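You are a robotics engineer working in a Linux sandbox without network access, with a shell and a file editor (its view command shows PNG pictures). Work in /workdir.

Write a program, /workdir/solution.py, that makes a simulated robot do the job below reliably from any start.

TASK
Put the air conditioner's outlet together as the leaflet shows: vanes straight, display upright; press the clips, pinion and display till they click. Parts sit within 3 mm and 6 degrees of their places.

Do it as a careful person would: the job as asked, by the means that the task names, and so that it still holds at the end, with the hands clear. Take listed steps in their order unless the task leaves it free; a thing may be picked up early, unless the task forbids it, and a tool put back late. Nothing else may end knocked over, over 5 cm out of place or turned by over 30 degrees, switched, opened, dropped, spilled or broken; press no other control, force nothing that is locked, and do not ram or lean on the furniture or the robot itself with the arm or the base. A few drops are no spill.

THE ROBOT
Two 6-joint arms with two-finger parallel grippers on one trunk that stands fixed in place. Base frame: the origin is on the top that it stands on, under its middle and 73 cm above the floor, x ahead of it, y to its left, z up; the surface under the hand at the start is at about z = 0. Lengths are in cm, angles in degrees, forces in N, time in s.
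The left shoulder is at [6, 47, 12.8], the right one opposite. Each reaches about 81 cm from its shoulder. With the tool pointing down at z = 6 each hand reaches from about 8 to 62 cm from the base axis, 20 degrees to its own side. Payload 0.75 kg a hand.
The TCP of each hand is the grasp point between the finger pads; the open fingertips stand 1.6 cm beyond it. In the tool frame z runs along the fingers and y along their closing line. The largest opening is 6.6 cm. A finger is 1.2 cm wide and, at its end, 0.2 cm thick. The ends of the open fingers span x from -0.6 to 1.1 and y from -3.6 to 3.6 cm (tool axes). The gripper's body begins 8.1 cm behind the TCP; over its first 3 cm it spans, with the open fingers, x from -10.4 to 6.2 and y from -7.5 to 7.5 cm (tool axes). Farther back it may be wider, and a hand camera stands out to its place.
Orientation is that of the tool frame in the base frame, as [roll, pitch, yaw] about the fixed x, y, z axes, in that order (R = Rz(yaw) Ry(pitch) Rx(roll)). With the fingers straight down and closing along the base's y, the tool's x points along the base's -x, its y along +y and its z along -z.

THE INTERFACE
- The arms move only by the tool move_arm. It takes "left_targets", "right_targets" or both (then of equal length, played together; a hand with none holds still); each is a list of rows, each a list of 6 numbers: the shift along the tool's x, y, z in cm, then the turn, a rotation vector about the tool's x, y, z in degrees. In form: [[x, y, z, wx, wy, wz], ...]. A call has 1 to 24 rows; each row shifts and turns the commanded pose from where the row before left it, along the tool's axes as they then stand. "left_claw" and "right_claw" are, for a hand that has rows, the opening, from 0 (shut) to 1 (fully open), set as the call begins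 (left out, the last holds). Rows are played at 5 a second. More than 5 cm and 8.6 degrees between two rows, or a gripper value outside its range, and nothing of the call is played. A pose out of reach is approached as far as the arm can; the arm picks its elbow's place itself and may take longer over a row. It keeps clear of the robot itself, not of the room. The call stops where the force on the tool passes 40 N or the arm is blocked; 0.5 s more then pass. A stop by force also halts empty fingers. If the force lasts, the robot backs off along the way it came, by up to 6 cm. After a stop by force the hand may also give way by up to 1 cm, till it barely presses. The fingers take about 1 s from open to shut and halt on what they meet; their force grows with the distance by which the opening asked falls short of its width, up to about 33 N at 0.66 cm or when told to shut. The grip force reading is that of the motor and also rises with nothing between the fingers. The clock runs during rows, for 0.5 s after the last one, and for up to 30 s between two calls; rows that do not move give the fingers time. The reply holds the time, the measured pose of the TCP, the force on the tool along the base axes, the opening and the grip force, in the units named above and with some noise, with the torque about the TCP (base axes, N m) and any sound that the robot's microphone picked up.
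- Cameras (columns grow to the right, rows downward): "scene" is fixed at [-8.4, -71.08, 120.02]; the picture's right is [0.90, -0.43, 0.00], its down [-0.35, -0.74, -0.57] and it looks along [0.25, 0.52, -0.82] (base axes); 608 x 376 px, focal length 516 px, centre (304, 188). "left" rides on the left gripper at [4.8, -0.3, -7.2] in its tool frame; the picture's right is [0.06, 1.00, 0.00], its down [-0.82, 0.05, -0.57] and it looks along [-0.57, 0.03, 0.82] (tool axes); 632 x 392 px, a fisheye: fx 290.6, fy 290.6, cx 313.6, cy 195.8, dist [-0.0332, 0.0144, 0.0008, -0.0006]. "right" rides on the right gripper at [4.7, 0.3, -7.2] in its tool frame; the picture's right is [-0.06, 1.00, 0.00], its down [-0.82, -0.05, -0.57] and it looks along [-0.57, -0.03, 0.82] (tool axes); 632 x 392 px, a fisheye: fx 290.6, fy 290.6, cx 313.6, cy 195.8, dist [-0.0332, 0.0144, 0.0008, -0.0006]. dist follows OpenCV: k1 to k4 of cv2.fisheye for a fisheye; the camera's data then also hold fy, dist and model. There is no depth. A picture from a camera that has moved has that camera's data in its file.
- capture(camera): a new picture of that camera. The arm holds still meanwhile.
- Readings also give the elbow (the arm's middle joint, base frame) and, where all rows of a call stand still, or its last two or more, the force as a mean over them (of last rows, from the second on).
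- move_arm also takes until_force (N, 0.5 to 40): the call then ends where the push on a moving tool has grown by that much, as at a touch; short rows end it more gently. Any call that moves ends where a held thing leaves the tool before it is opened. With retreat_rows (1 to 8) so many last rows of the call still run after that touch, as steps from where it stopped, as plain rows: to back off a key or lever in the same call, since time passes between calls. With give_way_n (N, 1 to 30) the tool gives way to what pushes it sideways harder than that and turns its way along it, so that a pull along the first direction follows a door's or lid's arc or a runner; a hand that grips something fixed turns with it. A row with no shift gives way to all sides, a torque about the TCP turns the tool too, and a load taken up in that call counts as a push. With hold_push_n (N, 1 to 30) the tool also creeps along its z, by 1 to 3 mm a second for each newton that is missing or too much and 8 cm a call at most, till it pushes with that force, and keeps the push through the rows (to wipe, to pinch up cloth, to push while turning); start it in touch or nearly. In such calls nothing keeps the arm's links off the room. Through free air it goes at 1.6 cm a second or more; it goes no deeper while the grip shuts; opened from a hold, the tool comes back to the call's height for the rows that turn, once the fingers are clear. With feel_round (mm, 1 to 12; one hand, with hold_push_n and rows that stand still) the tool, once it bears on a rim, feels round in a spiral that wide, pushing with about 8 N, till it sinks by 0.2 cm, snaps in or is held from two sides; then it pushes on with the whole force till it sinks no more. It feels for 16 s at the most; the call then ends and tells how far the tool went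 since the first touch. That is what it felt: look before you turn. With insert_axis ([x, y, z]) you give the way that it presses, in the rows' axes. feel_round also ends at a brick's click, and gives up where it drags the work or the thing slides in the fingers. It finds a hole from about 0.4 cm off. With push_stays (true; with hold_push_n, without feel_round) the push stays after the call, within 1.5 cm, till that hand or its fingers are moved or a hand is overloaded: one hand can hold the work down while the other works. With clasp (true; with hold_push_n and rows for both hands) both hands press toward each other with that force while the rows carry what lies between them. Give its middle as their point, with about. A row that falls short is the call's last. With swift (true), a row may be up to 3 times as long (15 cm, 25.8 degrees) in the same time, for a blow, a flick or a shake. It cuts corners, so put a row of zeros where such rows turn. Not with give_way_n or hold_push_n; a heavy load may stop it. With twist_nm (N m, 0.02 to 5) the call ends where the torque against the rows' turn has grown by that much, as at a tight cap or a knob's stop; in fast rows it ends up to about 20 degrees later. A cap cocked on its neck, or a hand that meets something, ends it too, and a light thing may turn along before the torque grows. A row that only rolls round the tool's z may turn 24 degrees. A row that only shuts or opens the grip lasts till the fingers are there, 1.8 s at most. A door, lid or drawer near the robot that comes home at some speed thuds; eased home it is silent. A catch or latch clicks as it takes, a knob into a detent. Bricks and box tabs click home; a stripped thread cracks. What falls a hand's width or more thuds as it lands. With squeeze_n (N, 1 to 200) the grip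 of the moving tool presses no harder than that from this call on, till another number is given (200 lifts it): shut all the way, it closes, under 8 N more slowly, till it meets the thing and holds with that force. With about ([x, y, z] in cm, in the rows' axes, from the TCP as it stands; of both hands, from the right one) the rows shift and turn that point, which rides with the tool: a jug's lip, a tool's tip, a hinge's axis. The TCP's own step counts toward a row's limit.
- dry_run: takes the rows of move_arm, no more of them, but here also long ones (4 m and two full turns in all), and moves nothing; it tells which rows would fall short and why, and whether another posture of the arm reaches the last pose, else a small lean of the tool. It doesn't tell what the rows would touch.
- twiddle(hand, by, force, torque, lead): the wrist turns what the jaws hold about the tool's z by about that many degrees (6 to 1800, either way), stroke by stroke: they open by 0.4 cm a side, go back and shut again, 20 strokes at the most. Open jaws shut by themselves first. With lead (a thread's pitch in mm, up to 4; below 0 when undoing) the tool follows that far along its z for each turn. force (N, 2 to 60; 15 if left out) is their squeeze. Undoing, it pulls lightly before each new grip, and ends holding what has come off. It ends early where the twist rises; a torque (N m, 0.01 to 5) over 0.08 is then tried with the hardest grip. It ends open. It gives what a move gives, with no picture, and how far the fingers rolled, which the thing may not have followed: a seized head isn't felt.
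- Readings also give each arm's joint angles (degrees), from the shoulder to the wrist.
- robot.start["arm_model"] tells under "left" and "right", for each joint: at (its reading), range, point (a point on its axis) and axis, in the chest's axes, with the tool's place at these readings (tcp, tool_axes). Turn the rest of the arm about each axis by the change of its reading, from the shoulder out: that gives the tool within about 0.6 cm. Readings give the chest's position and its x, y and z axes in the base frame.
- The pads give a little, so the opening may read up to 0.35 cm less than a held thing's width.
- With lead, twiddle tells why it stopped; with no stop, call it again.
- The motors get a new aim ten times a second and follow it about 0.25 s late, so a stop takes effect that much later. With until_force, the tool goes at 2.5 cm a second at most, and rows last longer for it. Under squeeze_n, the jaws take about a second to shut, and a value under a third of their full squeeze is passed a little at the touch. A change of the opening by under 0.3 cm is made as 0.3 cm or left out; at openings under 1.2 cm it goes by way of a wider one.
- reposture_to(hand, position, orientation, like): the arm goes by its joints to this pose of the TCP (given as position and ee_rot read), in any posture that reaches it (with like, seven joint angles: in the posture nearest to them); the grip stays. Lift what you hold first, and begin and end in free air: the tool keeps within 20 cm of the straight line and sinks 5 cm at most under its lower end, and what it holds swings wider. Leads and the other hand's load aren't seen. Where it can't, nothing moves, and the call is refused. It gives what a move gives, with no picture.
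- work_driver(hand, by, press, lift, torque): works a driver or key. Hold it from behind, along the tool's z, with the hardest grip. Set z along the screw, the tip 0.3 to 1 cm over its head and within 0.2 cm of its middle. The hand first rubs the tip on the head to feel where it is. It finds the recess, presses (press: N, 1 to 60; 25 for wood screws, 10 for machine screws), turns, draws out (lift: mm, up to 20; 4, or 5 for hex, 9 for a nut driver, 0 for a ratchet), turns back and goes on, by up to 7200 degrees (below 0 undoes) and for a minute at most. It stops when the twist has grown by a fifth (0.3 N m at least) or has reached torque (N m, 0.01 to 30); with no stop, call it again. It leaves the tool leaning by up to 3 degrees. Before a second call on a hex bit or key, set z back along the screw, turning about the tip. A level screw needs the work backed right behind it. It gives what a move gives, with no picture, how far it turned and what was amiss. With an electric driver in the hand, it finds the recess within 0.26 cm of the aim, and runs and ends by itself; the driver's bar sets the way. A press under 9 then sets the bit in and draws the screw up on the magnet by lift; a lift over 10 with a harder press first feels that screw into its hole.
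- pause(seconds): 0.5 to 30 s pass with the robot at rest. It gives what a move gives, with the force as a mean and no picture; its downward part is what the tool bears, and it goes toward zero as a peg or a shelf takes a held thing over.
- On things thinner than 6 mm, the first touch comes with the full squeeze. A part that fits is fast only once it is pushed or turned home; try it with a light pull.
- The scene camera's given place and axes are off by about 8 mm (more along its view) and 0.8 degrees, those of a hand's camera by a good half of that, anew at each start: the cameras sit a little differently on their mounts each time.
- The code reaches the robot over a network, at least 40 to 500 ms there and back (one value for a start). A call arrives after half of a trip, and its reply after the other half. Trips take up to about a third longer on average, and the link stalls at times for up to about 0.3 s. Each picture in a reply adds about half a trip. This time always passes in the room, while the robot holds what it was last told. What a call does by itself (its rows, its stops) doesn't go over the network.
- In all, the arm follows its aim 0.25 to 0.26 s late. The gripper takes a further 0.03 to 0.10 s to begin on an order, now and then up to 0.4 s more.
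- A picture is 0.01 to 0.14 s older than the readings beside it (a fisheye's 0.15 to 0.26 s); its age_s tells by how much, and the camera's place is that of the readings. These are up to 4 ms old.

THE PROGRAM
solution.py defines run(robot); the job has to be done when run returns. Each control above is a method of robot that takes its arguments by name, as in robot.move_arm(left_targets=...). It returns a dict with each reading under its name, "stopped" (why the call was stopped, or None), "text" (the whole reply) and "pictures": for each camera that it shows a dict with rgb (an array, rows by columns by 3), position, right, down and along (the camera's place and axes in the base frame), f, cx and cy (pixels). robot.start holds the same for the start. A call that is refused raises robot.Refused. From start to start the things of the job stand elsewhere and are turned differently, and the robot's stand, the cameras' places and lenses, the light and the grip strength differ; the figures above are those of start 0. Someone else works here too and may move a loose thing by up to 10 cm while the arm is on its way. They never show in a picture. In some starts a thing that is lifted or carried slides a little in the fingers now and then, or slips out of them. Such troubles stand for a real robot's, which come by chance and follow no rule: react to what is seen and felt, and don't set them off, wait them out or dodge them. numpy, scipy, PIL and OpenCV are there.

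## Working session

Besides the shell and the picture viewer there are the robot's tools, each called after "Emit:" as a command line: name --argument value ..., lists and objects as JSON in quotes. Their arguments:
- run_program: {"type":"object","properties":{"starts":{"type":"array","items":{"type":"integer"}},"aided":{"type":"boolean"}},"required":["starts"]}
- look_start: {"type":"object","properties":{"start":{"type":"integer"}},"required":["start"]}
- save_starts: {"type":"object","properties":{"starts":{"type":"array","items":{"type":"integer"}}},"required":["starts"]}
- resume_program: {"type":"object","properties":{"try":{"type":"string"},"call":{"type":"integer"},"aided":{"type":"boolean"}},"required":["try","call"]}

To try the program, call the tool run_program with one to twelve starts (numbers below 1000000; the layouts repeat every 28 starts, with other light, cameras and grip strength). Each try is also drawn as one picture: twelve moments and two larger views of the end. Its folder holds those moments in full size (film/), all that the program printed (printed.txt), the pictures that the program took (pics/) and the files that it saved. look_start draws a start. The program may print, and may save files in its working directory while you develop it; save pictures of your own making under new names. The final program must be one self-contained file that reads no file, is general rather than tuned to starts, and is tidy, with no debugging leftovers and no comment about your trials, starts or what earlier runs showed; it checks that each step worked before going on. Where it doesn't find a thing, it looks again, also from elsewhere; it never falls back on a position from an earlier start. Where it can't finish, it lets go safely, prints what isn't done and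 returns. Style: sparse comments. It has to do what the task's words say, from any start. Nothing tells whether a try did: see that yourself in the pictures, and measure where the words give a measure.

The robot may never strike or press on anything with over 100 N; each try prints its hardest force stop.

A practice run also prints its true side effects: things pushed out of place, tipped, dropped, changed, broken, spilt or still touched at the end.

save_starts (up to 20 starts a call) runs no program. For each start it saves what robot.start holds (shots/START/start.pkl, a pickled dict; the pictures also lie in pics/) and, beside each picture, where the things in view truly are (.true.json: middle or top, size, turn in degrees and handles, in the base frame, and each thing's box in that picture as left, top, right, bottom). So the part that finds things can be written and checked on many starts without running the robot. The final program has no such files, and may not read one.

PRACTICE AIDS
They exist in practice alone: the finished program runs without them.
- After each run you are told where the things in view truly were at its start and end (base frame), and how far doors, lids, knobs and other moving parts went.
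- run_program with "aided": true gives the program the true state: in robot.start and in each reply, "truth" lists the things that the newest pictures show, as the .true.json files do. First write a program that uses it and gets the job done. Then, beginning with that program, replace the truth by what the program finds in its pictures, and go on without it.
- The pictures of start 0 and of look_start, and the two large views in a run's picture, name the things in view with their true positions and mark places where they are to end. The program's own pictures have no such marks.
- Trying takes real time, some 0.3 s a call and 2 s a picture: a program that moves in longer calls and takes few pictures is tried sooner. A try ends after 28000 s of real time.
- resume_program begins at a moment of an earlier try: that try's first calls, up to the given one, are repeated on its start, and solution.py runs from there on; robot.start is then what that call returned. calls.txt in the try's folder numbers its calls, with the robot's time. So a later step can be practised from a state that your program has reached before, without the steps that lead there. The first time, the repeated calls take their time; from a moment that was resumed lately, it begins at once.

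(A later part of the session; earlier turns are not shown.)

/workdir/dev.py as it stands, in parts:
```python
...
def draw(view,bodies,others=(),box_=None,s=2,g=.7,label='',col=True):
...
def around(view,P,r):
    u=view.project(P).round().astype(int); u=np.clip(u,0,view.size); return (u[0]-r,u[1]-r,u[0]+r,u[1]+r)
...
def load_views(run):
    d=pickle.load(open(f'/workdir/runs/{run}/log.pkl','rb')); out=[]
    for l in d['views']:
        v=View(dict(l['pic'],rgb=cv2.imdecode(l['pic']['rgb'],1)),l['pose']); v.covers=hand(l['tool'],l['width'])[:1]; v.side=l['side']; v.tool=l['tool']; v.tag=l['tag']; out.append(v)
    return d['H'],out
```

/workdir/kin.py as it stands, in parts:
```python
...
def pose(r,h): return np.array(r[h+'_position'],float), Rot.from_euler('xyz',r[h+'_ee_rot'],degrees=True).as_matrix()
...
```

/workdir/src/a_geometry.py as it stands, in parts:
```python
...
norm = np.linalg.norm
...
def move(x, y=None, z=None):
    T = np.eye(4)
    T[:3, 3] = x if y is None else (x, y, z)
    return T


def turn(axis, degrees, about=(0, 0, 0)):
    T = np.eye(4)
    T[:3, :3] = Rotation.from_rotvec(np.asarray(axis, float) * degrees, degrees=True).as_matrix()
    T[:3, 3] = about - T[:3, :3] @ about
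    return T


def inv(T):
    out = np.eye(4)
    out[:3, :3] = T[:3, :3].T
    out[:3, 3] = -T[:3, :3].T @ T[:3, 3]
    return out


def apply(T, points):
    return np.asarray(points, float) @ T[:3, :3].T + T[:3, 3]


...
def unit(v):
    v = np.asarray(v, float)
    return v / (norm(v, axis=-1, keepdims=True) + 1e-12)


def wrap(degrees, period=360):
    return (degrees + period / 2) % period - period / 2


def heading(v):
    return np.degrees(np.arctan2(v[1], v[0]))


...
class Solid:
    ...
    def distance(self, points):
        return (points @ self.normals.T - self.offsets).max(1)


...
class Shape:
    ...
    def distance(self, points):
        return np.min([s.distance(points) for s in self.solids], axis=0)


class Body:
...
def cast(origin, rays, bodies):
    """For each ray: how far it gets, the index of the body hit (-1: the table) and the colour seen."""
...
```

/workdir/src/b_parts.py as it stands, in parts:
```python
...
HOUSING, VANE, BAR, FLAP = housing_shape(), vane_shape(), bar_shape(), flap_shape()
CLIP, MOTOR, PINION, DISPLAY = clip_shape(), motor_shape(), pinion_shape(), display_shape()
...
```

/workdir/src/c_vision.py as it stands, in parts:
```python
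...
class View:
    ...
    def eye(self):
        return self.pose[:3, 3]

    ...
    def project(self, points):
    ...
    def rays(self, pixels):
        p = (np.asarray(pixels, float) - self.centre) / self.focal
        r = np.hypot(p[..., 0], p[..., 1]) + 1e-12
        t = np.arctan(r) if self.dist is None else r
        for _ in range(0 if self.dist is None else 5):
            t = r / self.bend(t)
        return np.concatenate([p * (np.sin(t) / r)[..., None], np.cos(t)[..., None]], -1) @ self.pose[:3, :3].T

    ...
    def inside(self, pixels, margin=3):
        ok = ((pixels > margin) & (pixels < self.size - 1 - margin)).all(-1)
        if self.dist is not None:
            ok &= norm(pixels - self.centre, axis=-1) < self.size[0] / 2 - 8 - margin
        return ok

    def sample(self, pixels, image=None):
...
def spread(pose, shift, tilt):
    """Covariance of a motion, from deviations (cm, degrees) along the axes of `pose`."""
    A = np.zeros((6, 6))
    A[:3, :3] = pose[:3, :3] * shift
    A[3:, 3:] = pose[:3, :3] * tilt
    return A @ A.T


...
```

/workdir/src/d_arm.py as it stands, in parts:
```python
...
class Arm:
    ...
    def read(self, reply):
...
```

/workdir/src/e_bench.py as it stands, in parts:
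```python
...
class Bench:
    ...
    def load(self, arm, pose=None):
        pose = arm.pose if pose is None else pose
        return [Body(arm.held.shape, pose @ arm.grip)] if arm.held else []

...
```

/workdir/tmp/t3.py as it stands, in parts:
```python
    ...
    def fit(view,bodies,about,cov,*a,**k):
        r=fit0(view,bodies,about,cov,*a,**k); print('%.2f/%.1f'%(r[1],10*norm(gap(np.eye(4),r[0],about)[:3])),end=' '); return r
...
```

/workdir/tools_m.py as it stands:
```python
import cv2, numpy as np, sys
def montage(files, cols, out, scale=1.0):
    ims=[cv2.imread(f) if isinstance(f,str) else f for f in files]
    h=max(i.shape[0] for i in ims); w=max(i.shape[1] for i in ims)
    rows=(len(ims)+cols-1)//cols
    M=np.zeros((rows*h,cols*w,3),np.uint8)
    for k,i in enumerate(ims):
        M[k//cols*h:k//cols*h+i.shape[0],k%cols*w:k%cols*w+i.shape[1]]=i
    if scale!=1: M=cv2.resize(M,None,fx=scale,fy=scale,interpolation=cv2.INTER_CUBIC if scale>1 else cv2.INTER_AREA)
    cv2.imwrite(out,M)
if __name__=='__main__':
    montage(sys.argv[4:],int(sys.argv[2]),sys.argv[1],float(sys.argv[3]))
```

```bash
cd /workdir && export OMP_NUM_THREADS=1 OPENBLAS_NUM_THREADS=1 && python3 - <<'E'
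exec(open('dev.py').read())
H,V=load_views('016_start16')
montage([draw(v,[],s=1,g=1) for v in V],4,'tmp/m.png',.78)
E
```

```text
(no output)
```

View /workdir/tmp/m.png

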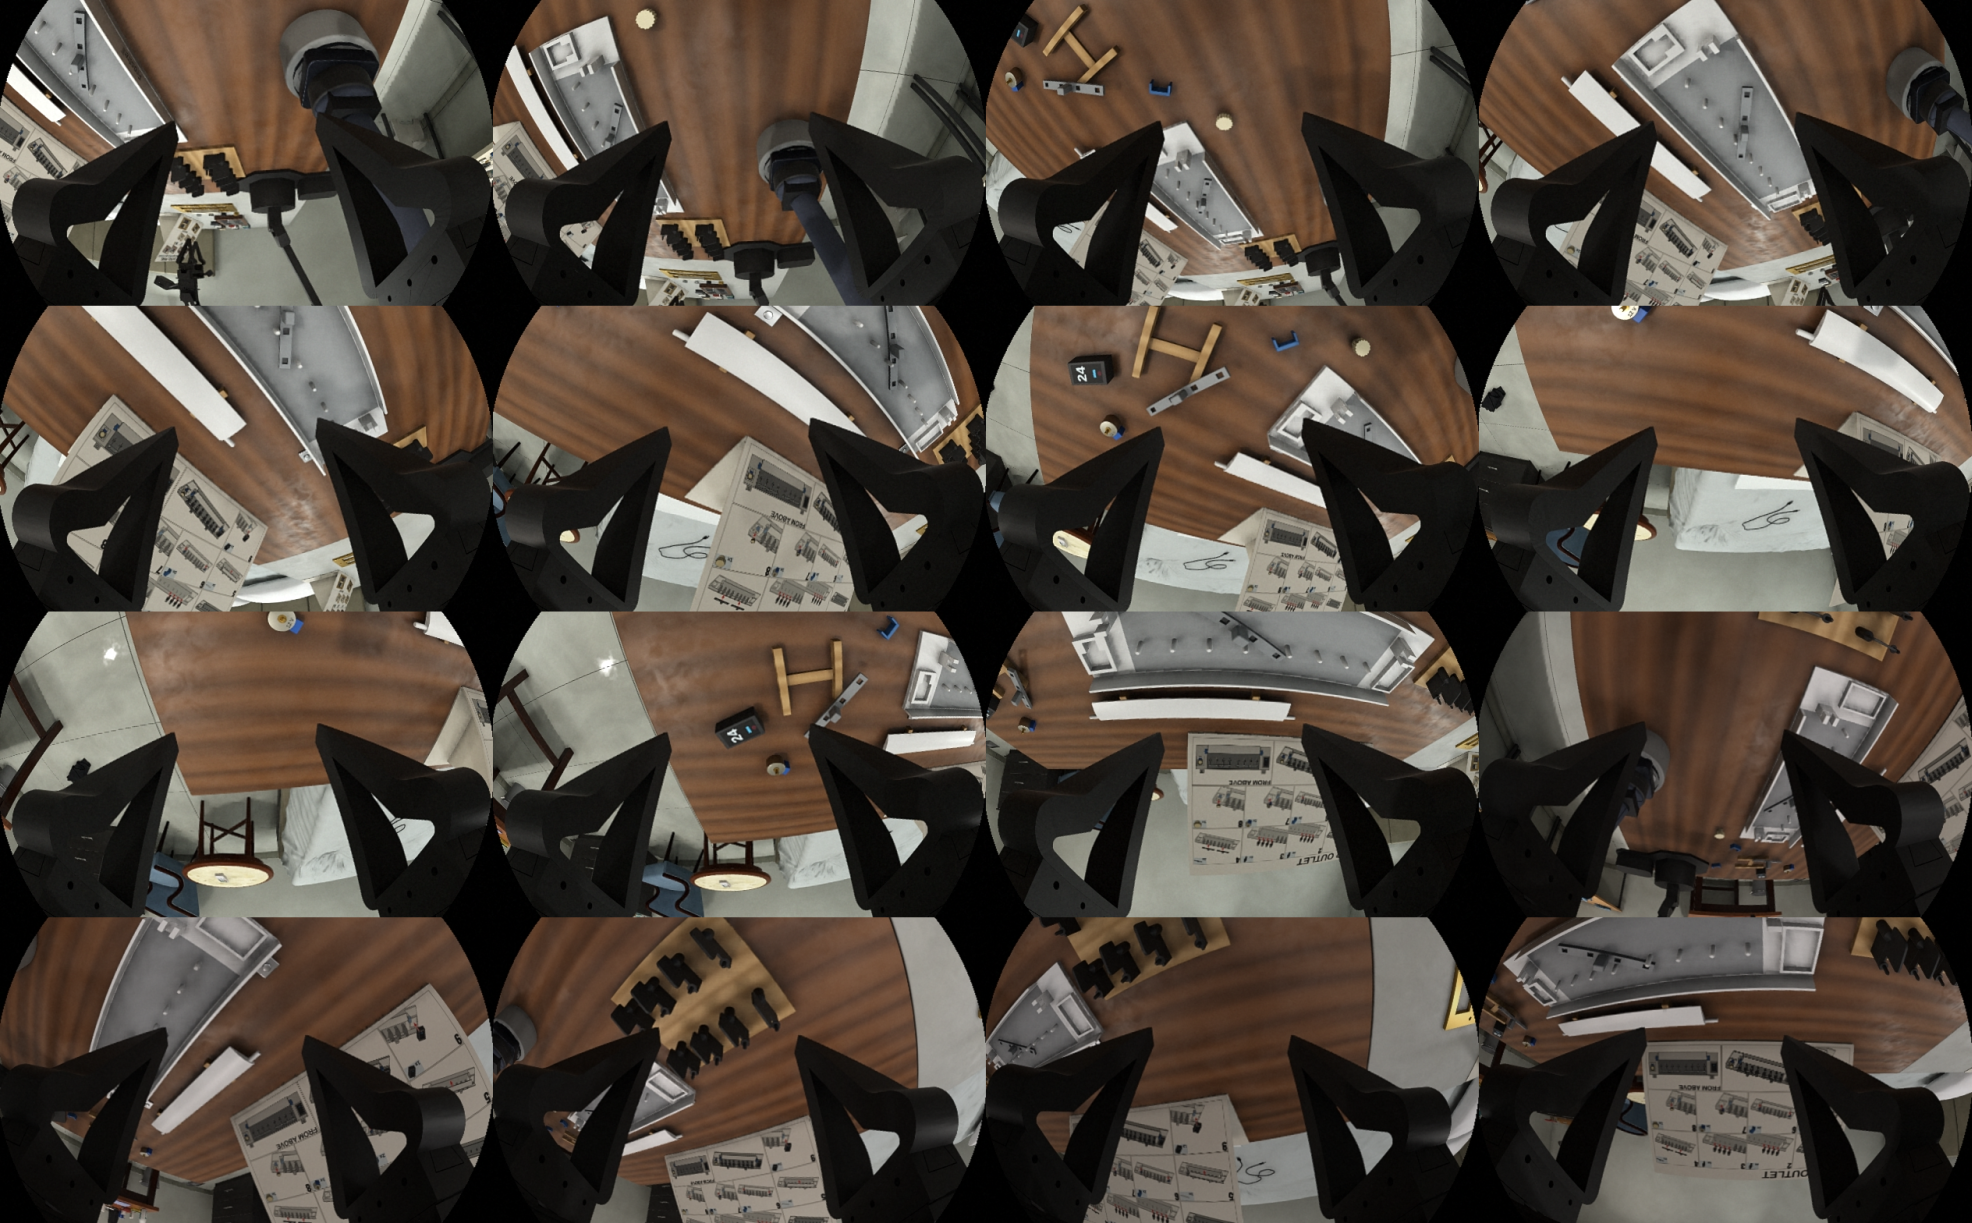

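```bash
cd /workdir && export OMP_NUM_THREADS=1 OPENBLAS_NUM_THREADS=1 && cat >> dev.py <<'E'
def truth(start):
    out={}
    for c in ('scene','left','right'):
        for t in json.load(open(f'/workdir/shots/{start%28}/pics/000_{c}.true.json'))['things']: out[t['name'],tuple(t['centre'])]=t
    return list(out.values())
E
cat > tmp/col.py <<'E'
exec(open('/workdir/dev.py').read())
from collections import defaultdict
def logc(c): c=np.log(c+6.); return np.stack([c[...,0]-c[...,1],c[...,2]-c[...,1],c[...,1]],-1)
def at(shape,centre,R): return move(np.array(centre)-apply(R,shape.centre))@R
S=defaultdict(list); ims=[]
for s in (1,7,9,10,13,16,21,27):
    H,V=load_views(f'016_start{s}'); th=truth(s); off=None; pairs=[]
    for v in V:
        px=np.stack(np.meshgrid(np.arange(4,632,6),np.arange(4,392,6)),-1).reshape(-1,2).astype(float); px=px[v.inside(px)]
        d,w,c=cast(v.eye,v.rays(px),[Body(HOUSING,H)]+v.covers); p=v.eye+v.rays(px)*d[:,None]; L=logc(v.sample(px))
        tab=(w==-1)&(p[:,0]>0)&(p[:,0]<48)&(abs(p[:,1])<50); v.tab=np.median(L[tab],0); v.tabL=L[tab]; v.hous=L[w==0]
    for side in ('left','right'):
        tint=np.median(np.vstack([v.hous for v in V if v.side==side]),0); tint[2]=0
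        print(s,side,'tint',tint,'table',np.median([v.tab for v in V if v.side==side],0)-tint,np.std([v.tab for v in V if v.side==side],0))
        for v in V:
            if v.side==side: v.base=tint+[0,0,v.tab[2]]; S['table'].append(v.tabL-v.base); S['housing'].append(v.hous-v.base)
    off=np.eye(4)
    for t in sorted(th,key=lambda t:t['name']!='louvre flap' and t['name']!='display module'):
        n=t['name']; y=t['yaw']
        if n=='link bar' and t['tilt']==0 and t['centre'][2]<1.3: sh,Rs=BAR,[turn(Z,y+90)]
        elif n=='swing motor': sh,Rs=MOTOR,[turn(Z,y+90),turn(Z,y-90)]
        elif n=='display module': sh,Rs=DISPLAY,[turn(Z,y+90),turn(Z,y-90)]
        elif n=='drive pinion': sh,Rs=PINION,[np.eye(4)]
        elif n=='bearing clip': sh,Rs=CLIP,[turn(Z,y+a)@turn(X,90) for a in (0,90,180,270)]
        elif n=='air vane': sh,Rs=VANE,[turn(Z,y+90)]
        elif n=='louvre flap': sh,Rs=FLAP,[turn(Z,y+90)]
        else: continue
        c=np.array(t['centre']); ok=[v for v in V if v.inside(v.project(c),25) and cast(v.eye,unit(c-v.eye)[None],v.covers)[1][0]<0 and norm(v.eye-c)<34]
        if not ok or (n=='air vane' and np.random.rand()<.7): continue
        v=min(ok,key=lambda v:norm(v.eye-c)); best=(0,)
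        for R in Rs:
            T=at(sh,c,R); D,sup,_=fit(v,[Body(sh,T)],c,spread(np.eye(4),[.9,.9,.05],[.5,.5,2]),tries=4); best=max(best,(sup,D@T),key=lambda r:r[0])
        if best[0]<.3: continue
        b=Body(sh,best[1]); print('   ',n,'%.2f'%best[0],(b.middle-c),'yaw-truth %.0f'%wrap(heading(b.pose[:3,0])-y))
        ims.append(draw(v,[b],box_=around(v,b.middle,40),s=2,label='%d %.2f'%(s,best[0])))
        if best[0]<.6: continue
        u=v.project(apply(b.pose,sh.corners)); px=np.stack(np.meshgrid(np.arange(u[:,0].min(),u[:,0].max()),np.arange(u[:,1].min(),u[:,1].max())),-1); m=px.shape[:2]; px=px.reshape(-1,2)
        for sol in sh.solids: pass
        d,w,col=cast(v.eye,v.rays(px),[b]+v.covers); p=apply(inv(b.pose),v.eye+v.rays(px)*d[:,None]); k=np.argmin([abs(so.distance(p)) for so in sh.solids],0)
        key=np.where(w==0,np.array([so.colour.sum() for so in sh.solids])[k],0).reshape(m).astype(np.float32); core=(cv2.erode(key,np.ones((3,3)))==cv2.dilate(key,np.ones((3,3)))).ravel()&(w==0)&v.inside(px)
        for kk in np.unique(key.ravel()[core]): S[n,int(kk)].append(logc(v.sample(px[core&(key.ravel()==kk)]))-v.base)
for k,a in S.items():
    a=np.vstack(a); print(k,len(a),np.percentile(a,[5,50,95],axis=0).T.round(2).tolist())
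montage(ims[:88],11,'/workdir/tmp/m.png')
E
python3 tmp/col.py > tmp/o.txt; grep -v "^    " tmp/o.txt; grep "^    " tmp/o.txt | head -32
```

```text
1 left tint [ 0.01 -0.03  0.  ] table [ 0.3  -0.26  4.39] [0.02 0.02 0.06]
1 right tint [0.02 0.01 0.  ] table [ 0.29 -0.25  4.57] [0.01 0.02 0.05]
7 left tint [-0.09  0.06  0.  ] table [ 0.3  -0.27  4.28] [0.02 0.02 0.06]
7 right tint [-0.02  0.05  0.  ] table [ 0.26 -0.21  4.6 ] [0.02 0.02 0.06]
9 left tint [-0.03  0.    0.  ] table [ 0.29 -0.29  4.41] [0.02 0.02 0.07]
9 right tint [-0.03  0.02  0.  ] table [ 0.26 -0.21  4.57] [0.02 0.02 0.08]
10 left tint [ 0.01 -0.03  0.  ] table [ 0.3  -0.27  4.23] [0.02 0.03 0.12]
10 right tint [-0.02 -0.02  0.  ] table [ 0.27 -0.23  4.52] [0.01 0.02 0.07]
13 left tint [-0.06  0.01  0.  ] table [ 0.29 -0.27  4.34] [0.02 0.01 0.08]
13 right tint [-0.03 -0.    0.  ] table [ 0.27 -0.22  4.55] [0.01 0.02 0.07]
16 left tint [ 0.02 -0.01  0.  ] table [ 0.3  -0.26  4.11] [0.01 0.01 0.07]
16 right tint [-0.01 -0.02  0.  ] table [ 0.29 -0.24  4.45] [0.02 0.02 0.06]
21 left tint [ 0.05 -0.03  0.  ] table [ 0.29 -0.27  4.46] [0.02 0.02 0.07]
21 right tint [0.02 0.01 0.  ] table [ 0.27 -0.23  4.64] [0.02 0.02 0.08]
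27 left tint [-0.02  0.03  0.  ] table [ 0.29 -0.26  4.21] [0.02 0.01 0.09]
27 right tint [-0.05  0.06  0.  ] table [ 0.27 -0.21  4.49] [0.02 0.02 0.07]
table 207121 [[0.02, 0.28, 0.36], [-0.36, -0.24, -0.01], [-0.68, 0.0, 0.72]]
housing 60312 [[-0.01, 0.0, 0.04], [-0.04, 0.0, 0.01], [-0.03, 0.54, 0.96]]
('louvre flap', 620) 72488 [[0.0, 0.01, 0.03], [-0.05, -0.01, 0.0], [0.79, 0.91, 1.03]]
('display module', 104) 3988 [[-0.07, -0.01, 0.15], [-0.02, 0.01, 0.09], [-0.79, -0.55, 0.84]]
('display module', 160) 3644 [[-0.0, 0.09, 0.22], [-0.17, -0.07, 0.0], [-1.67, -1.26, -0.23]]
('display module', 455) 46 [[-0.56, -0.53, -0.48], [0.12, 0.15, 0.18], [0.63, 0.72, 0.84]]
('air vane', 128) 14508 [[0.01, 0.1, 0.22], [-0.31, -0.12, -0.02], [-1.44, -1.09, -0.5]]
('link bar', 435) 5974 [[-0.02, -0.01, 0.03], [-0.02, 0.01, 0.02], [-0.37, 0.42, 0.56]]
('swing motor', 210) 997 [[0.24, 0.37, 0.42], [-0.5, -0.37, -0.2], [-1.35, -1.04, -0.69]]
('swing motor', 300) 1014 [[-0.53, -0.37, 0.05], [0.31, 0.52, 0.63], [-1.31, -0.48, 0.23]]
('swing motor', 335) 283 [[0.15, 0.25, 0.36], [-1.13, -0.65, -0.39], [-0.58, 0.04, 0.6]]
('swing motor', 518) 1997 [[0.02, 0.03, 0.05], [-0.14, -0.1, -0.05], [0.18, 0.6, 1.01]]
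('bearing clip', 340) 2180 [[-0.52, -0.35, -0.11], [0.23, 0.34, 0.46], [-1.12, 0.0, 0.4]]
('drive pinion', 600) 2068 [[0.04, 0.06, 0.15], [-0.3, -0.16, -0.13], [-0.22, 0.85, 0.98]]
    louvre flap 0.97 [ 0.72 -1.06 -0.05] yaw-truth 90
    display module 0.99 [ 0.61 -0.93 -0.03] yaw-truth 90
    air vane 0.77 [ 0.63 -0.87 -0.  ] yaw-truth 90
    air vane 0.90 [ 0.77 -0.88 -0.01] yaw-truth 90
    air vane 0.87 [ 0.66 -0.84 -0.  ] yaw-truth 90
    link bar 0.91 [ 0.73 -1.08 -0.01] yaw-truth 90
    swing motor 0.91 [ 0.77 -1.06 -0.03] yaw-truth 89
    bearing clip 0.94 [ 0.76 -0.98 -0.01] yaw-truth 93
    bearing clip 0.94 [ 0.57 -1.06 -0.01] yaw-truth 91
    drive pinion 0.80 [ 0.49 -1.14 -0.  ] yaw-truth -117
    louvre flap 0.95 [ 0.15  1.14 -0.05] yaw-truth 92
    air vane 0.86 [ 0.34 -3.17 -0.01] yaw-truth 92
    air vane 0.86 [-1.06  0.82 -0.02] yaw-truth 92
    air vane 0.88 [-0.86  0.88 -0.02] yaw-truth 92
    link bar 0.86 [ 1.53  1.56 -0.01] yaw-truth 93
    swing motor 0.83 [ 1.56  1.96 -0.  ] yaw-truth 90
    bearing clip 0.83 [ 1.34  1.13 -0.01] yaw-truth 93
    louvre flap 0.95 [ 1.61 -0.49 -0.05] yaw-truth 92
    display module 0.87 [ 2.83 -0.64 -0.01] yaw-truth 92
    air vane 0.70 [-0.16 -1.72 -0.  ] yaw-truth 93
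    air vane 0.88 [ 0.21 -1.2  -0.01] yaw-truth 92
    swing motor 0.89 [ 3.01 -0.06  0.  ] yaw-truth 91
    bearing clip 0.92 [ 2.42 -2.11 -0.02] yaw-truth 93
    bearing clip 0.91 [ 2.98 -1.71 -0.01] yaw-truth 95
    drive pinion 0.81 [ 2.57 -0.73 -0.  ] yaw-truth -117
    louvre flap 0.94 [ 0.3   1.24 -0.06] yaw-truth 91
    display module 0.94 [ 0.97  1.22 -0.02] yaw-truth 91
    air vane 0.79 [-0.04  1.09 -0.01] yaw-truth 91
    air vane 0.78 [ 0.22  1.15 -0.01] yaw-truth 90
    air vane 0.78 [ 0.14  0.89 -0.  ] yaw-truth 91
    swing motor 0.89 [ 1.23  1.22 -0.01] yaw-truth 90
    drive pinion 0.71 [0.73 0.69 0.  ] yaw-truth 11
```

View /workdir/tmp/m.png

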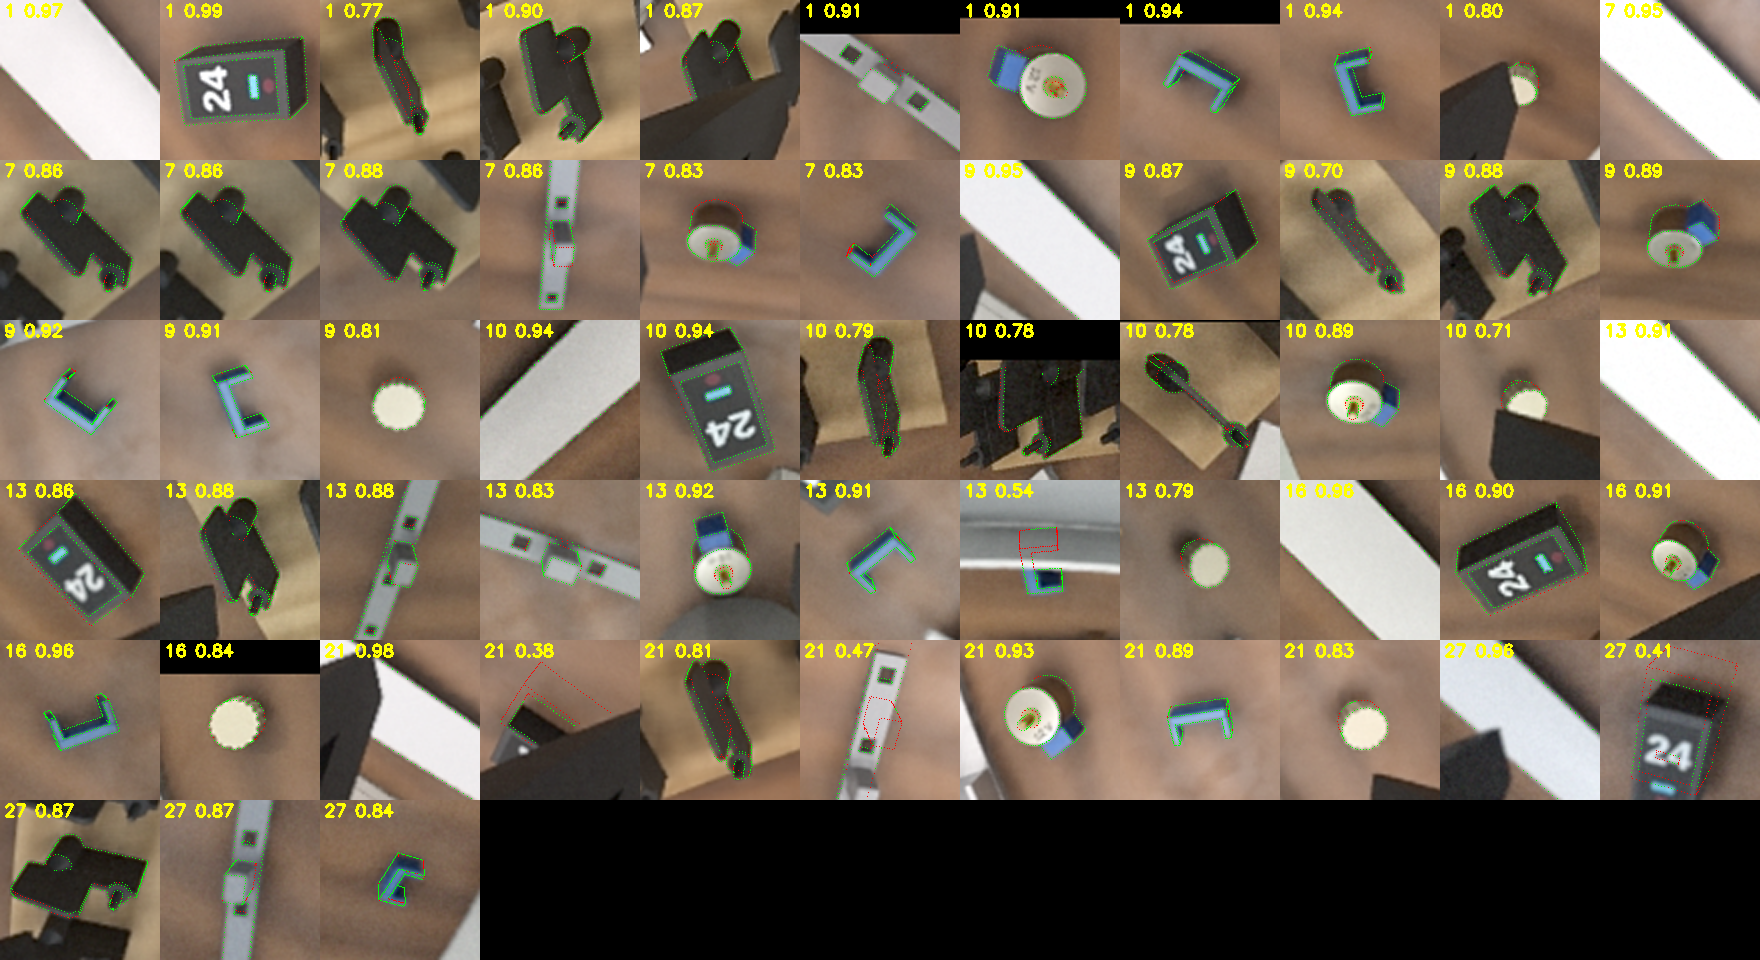

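```bash
cd /workdir && export OMP_NUM_THREADS=1 OPENBLAS_NUM_THREADS=1 && python3 - <<'E'
exec(open('dev.py').read())
ims=[]
for s in (7,9,16):
    H,V=load_views(f'016_start{s}')
    c=np.array([t['centre'] for t in truth(s) if t['name']=='link bar' and abs(t['centre'][1])<8][0])+{7:[.5,1.2,0],9:[1.8,-.8,0],16:[0,0,0]}[s]
    ok=[v for v in V if v.inside(v.project(c),25) and cast(v.eye,unit(c-v.eye)[None],v.covers)[1][0]<0]
    for v in sorted(ok,key=lambda v:norm(v.eye-c))[:4]: ims.append(draw(v,[],box_=around(v,c,75),s=3,g=1,label=s))
montage(ims,4,'tmp/m.png')
for s in range(28): print(s,[(t['centre'],t['yaw'],t['tilt'],t['foot_top_z']) for t in truth(s) if t['name']=='link bar' and (t['tilt'] or t['centre'][2]>1.25)],[(t['name'],t['centre'],t['tilt']) for t in truth(s) if t['name'] not in('link bar','air vane','louvre flap') and (t['foot_top_z'][0]>.1 or t['tilt'] not in (0,90))])
E
```

```text
0 [] []
1 [([21.1, -26.0, 1.9], 55.0, 7, [0.0, 3.9])] []
2 [] []
3 [] []
4 [] []
5 [] []
6 [] []
7 [([26.5, 5.3, 2.0], -84.0, 0, [0.8, 3.2])] []
8 [([30.5, -32.1, 1.9], -42.0, 14, [0.0, 3.8])] []
9 [([15.4, -20.7, 1.6], -179.0, 4, [0.0, 3.3]), ([24.9, -4.9, 2.0], -76.0, 0, [0.8, 3.2])] []
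10 [([24.0, -27.9, 0.6], 61.0, 95, [-0.1, 1.3])] []
11 [([22.4, -40.7, 2.4], -76.0, 0, [1.2, 3.6])] []
12 [] []
13 [] []
14 [([27.5, 2.3, 2.0], -90.0, 0, [0.8, 3.2])] []
15 [([27.7, -43.5, 2.4], 70.0, 0, [1.2, 3.6])] []
16 [([26.8, -5.3, 2.0], -124.0, 0, [0.8, 3.2]), ([32.5, -35.7, 2.3], -30.0, 16, [0.0, 4.6])] []
17 [] []
18 [] []
19 [] []
20 [([14.8, -30.0, 1.9], 31.0, 25, [0.0, 3.9])] []
21 [([19.8, -32.0, 0.6], 57.0, 95, [-0.1, 1.3])] []
22 [] []
23 [] []
24 [([35.4, -14.6, 1.7], -93.0, 4, [0.0, 3.4])] []
25 [] []
26 [([36.9, -37.9, 0.8], -47.0, 102, [-0.4, 2.0])] []
27 [([18.3, -22.4, 0.6], -80.0, 95, [-0.1, 1.3])] []
```

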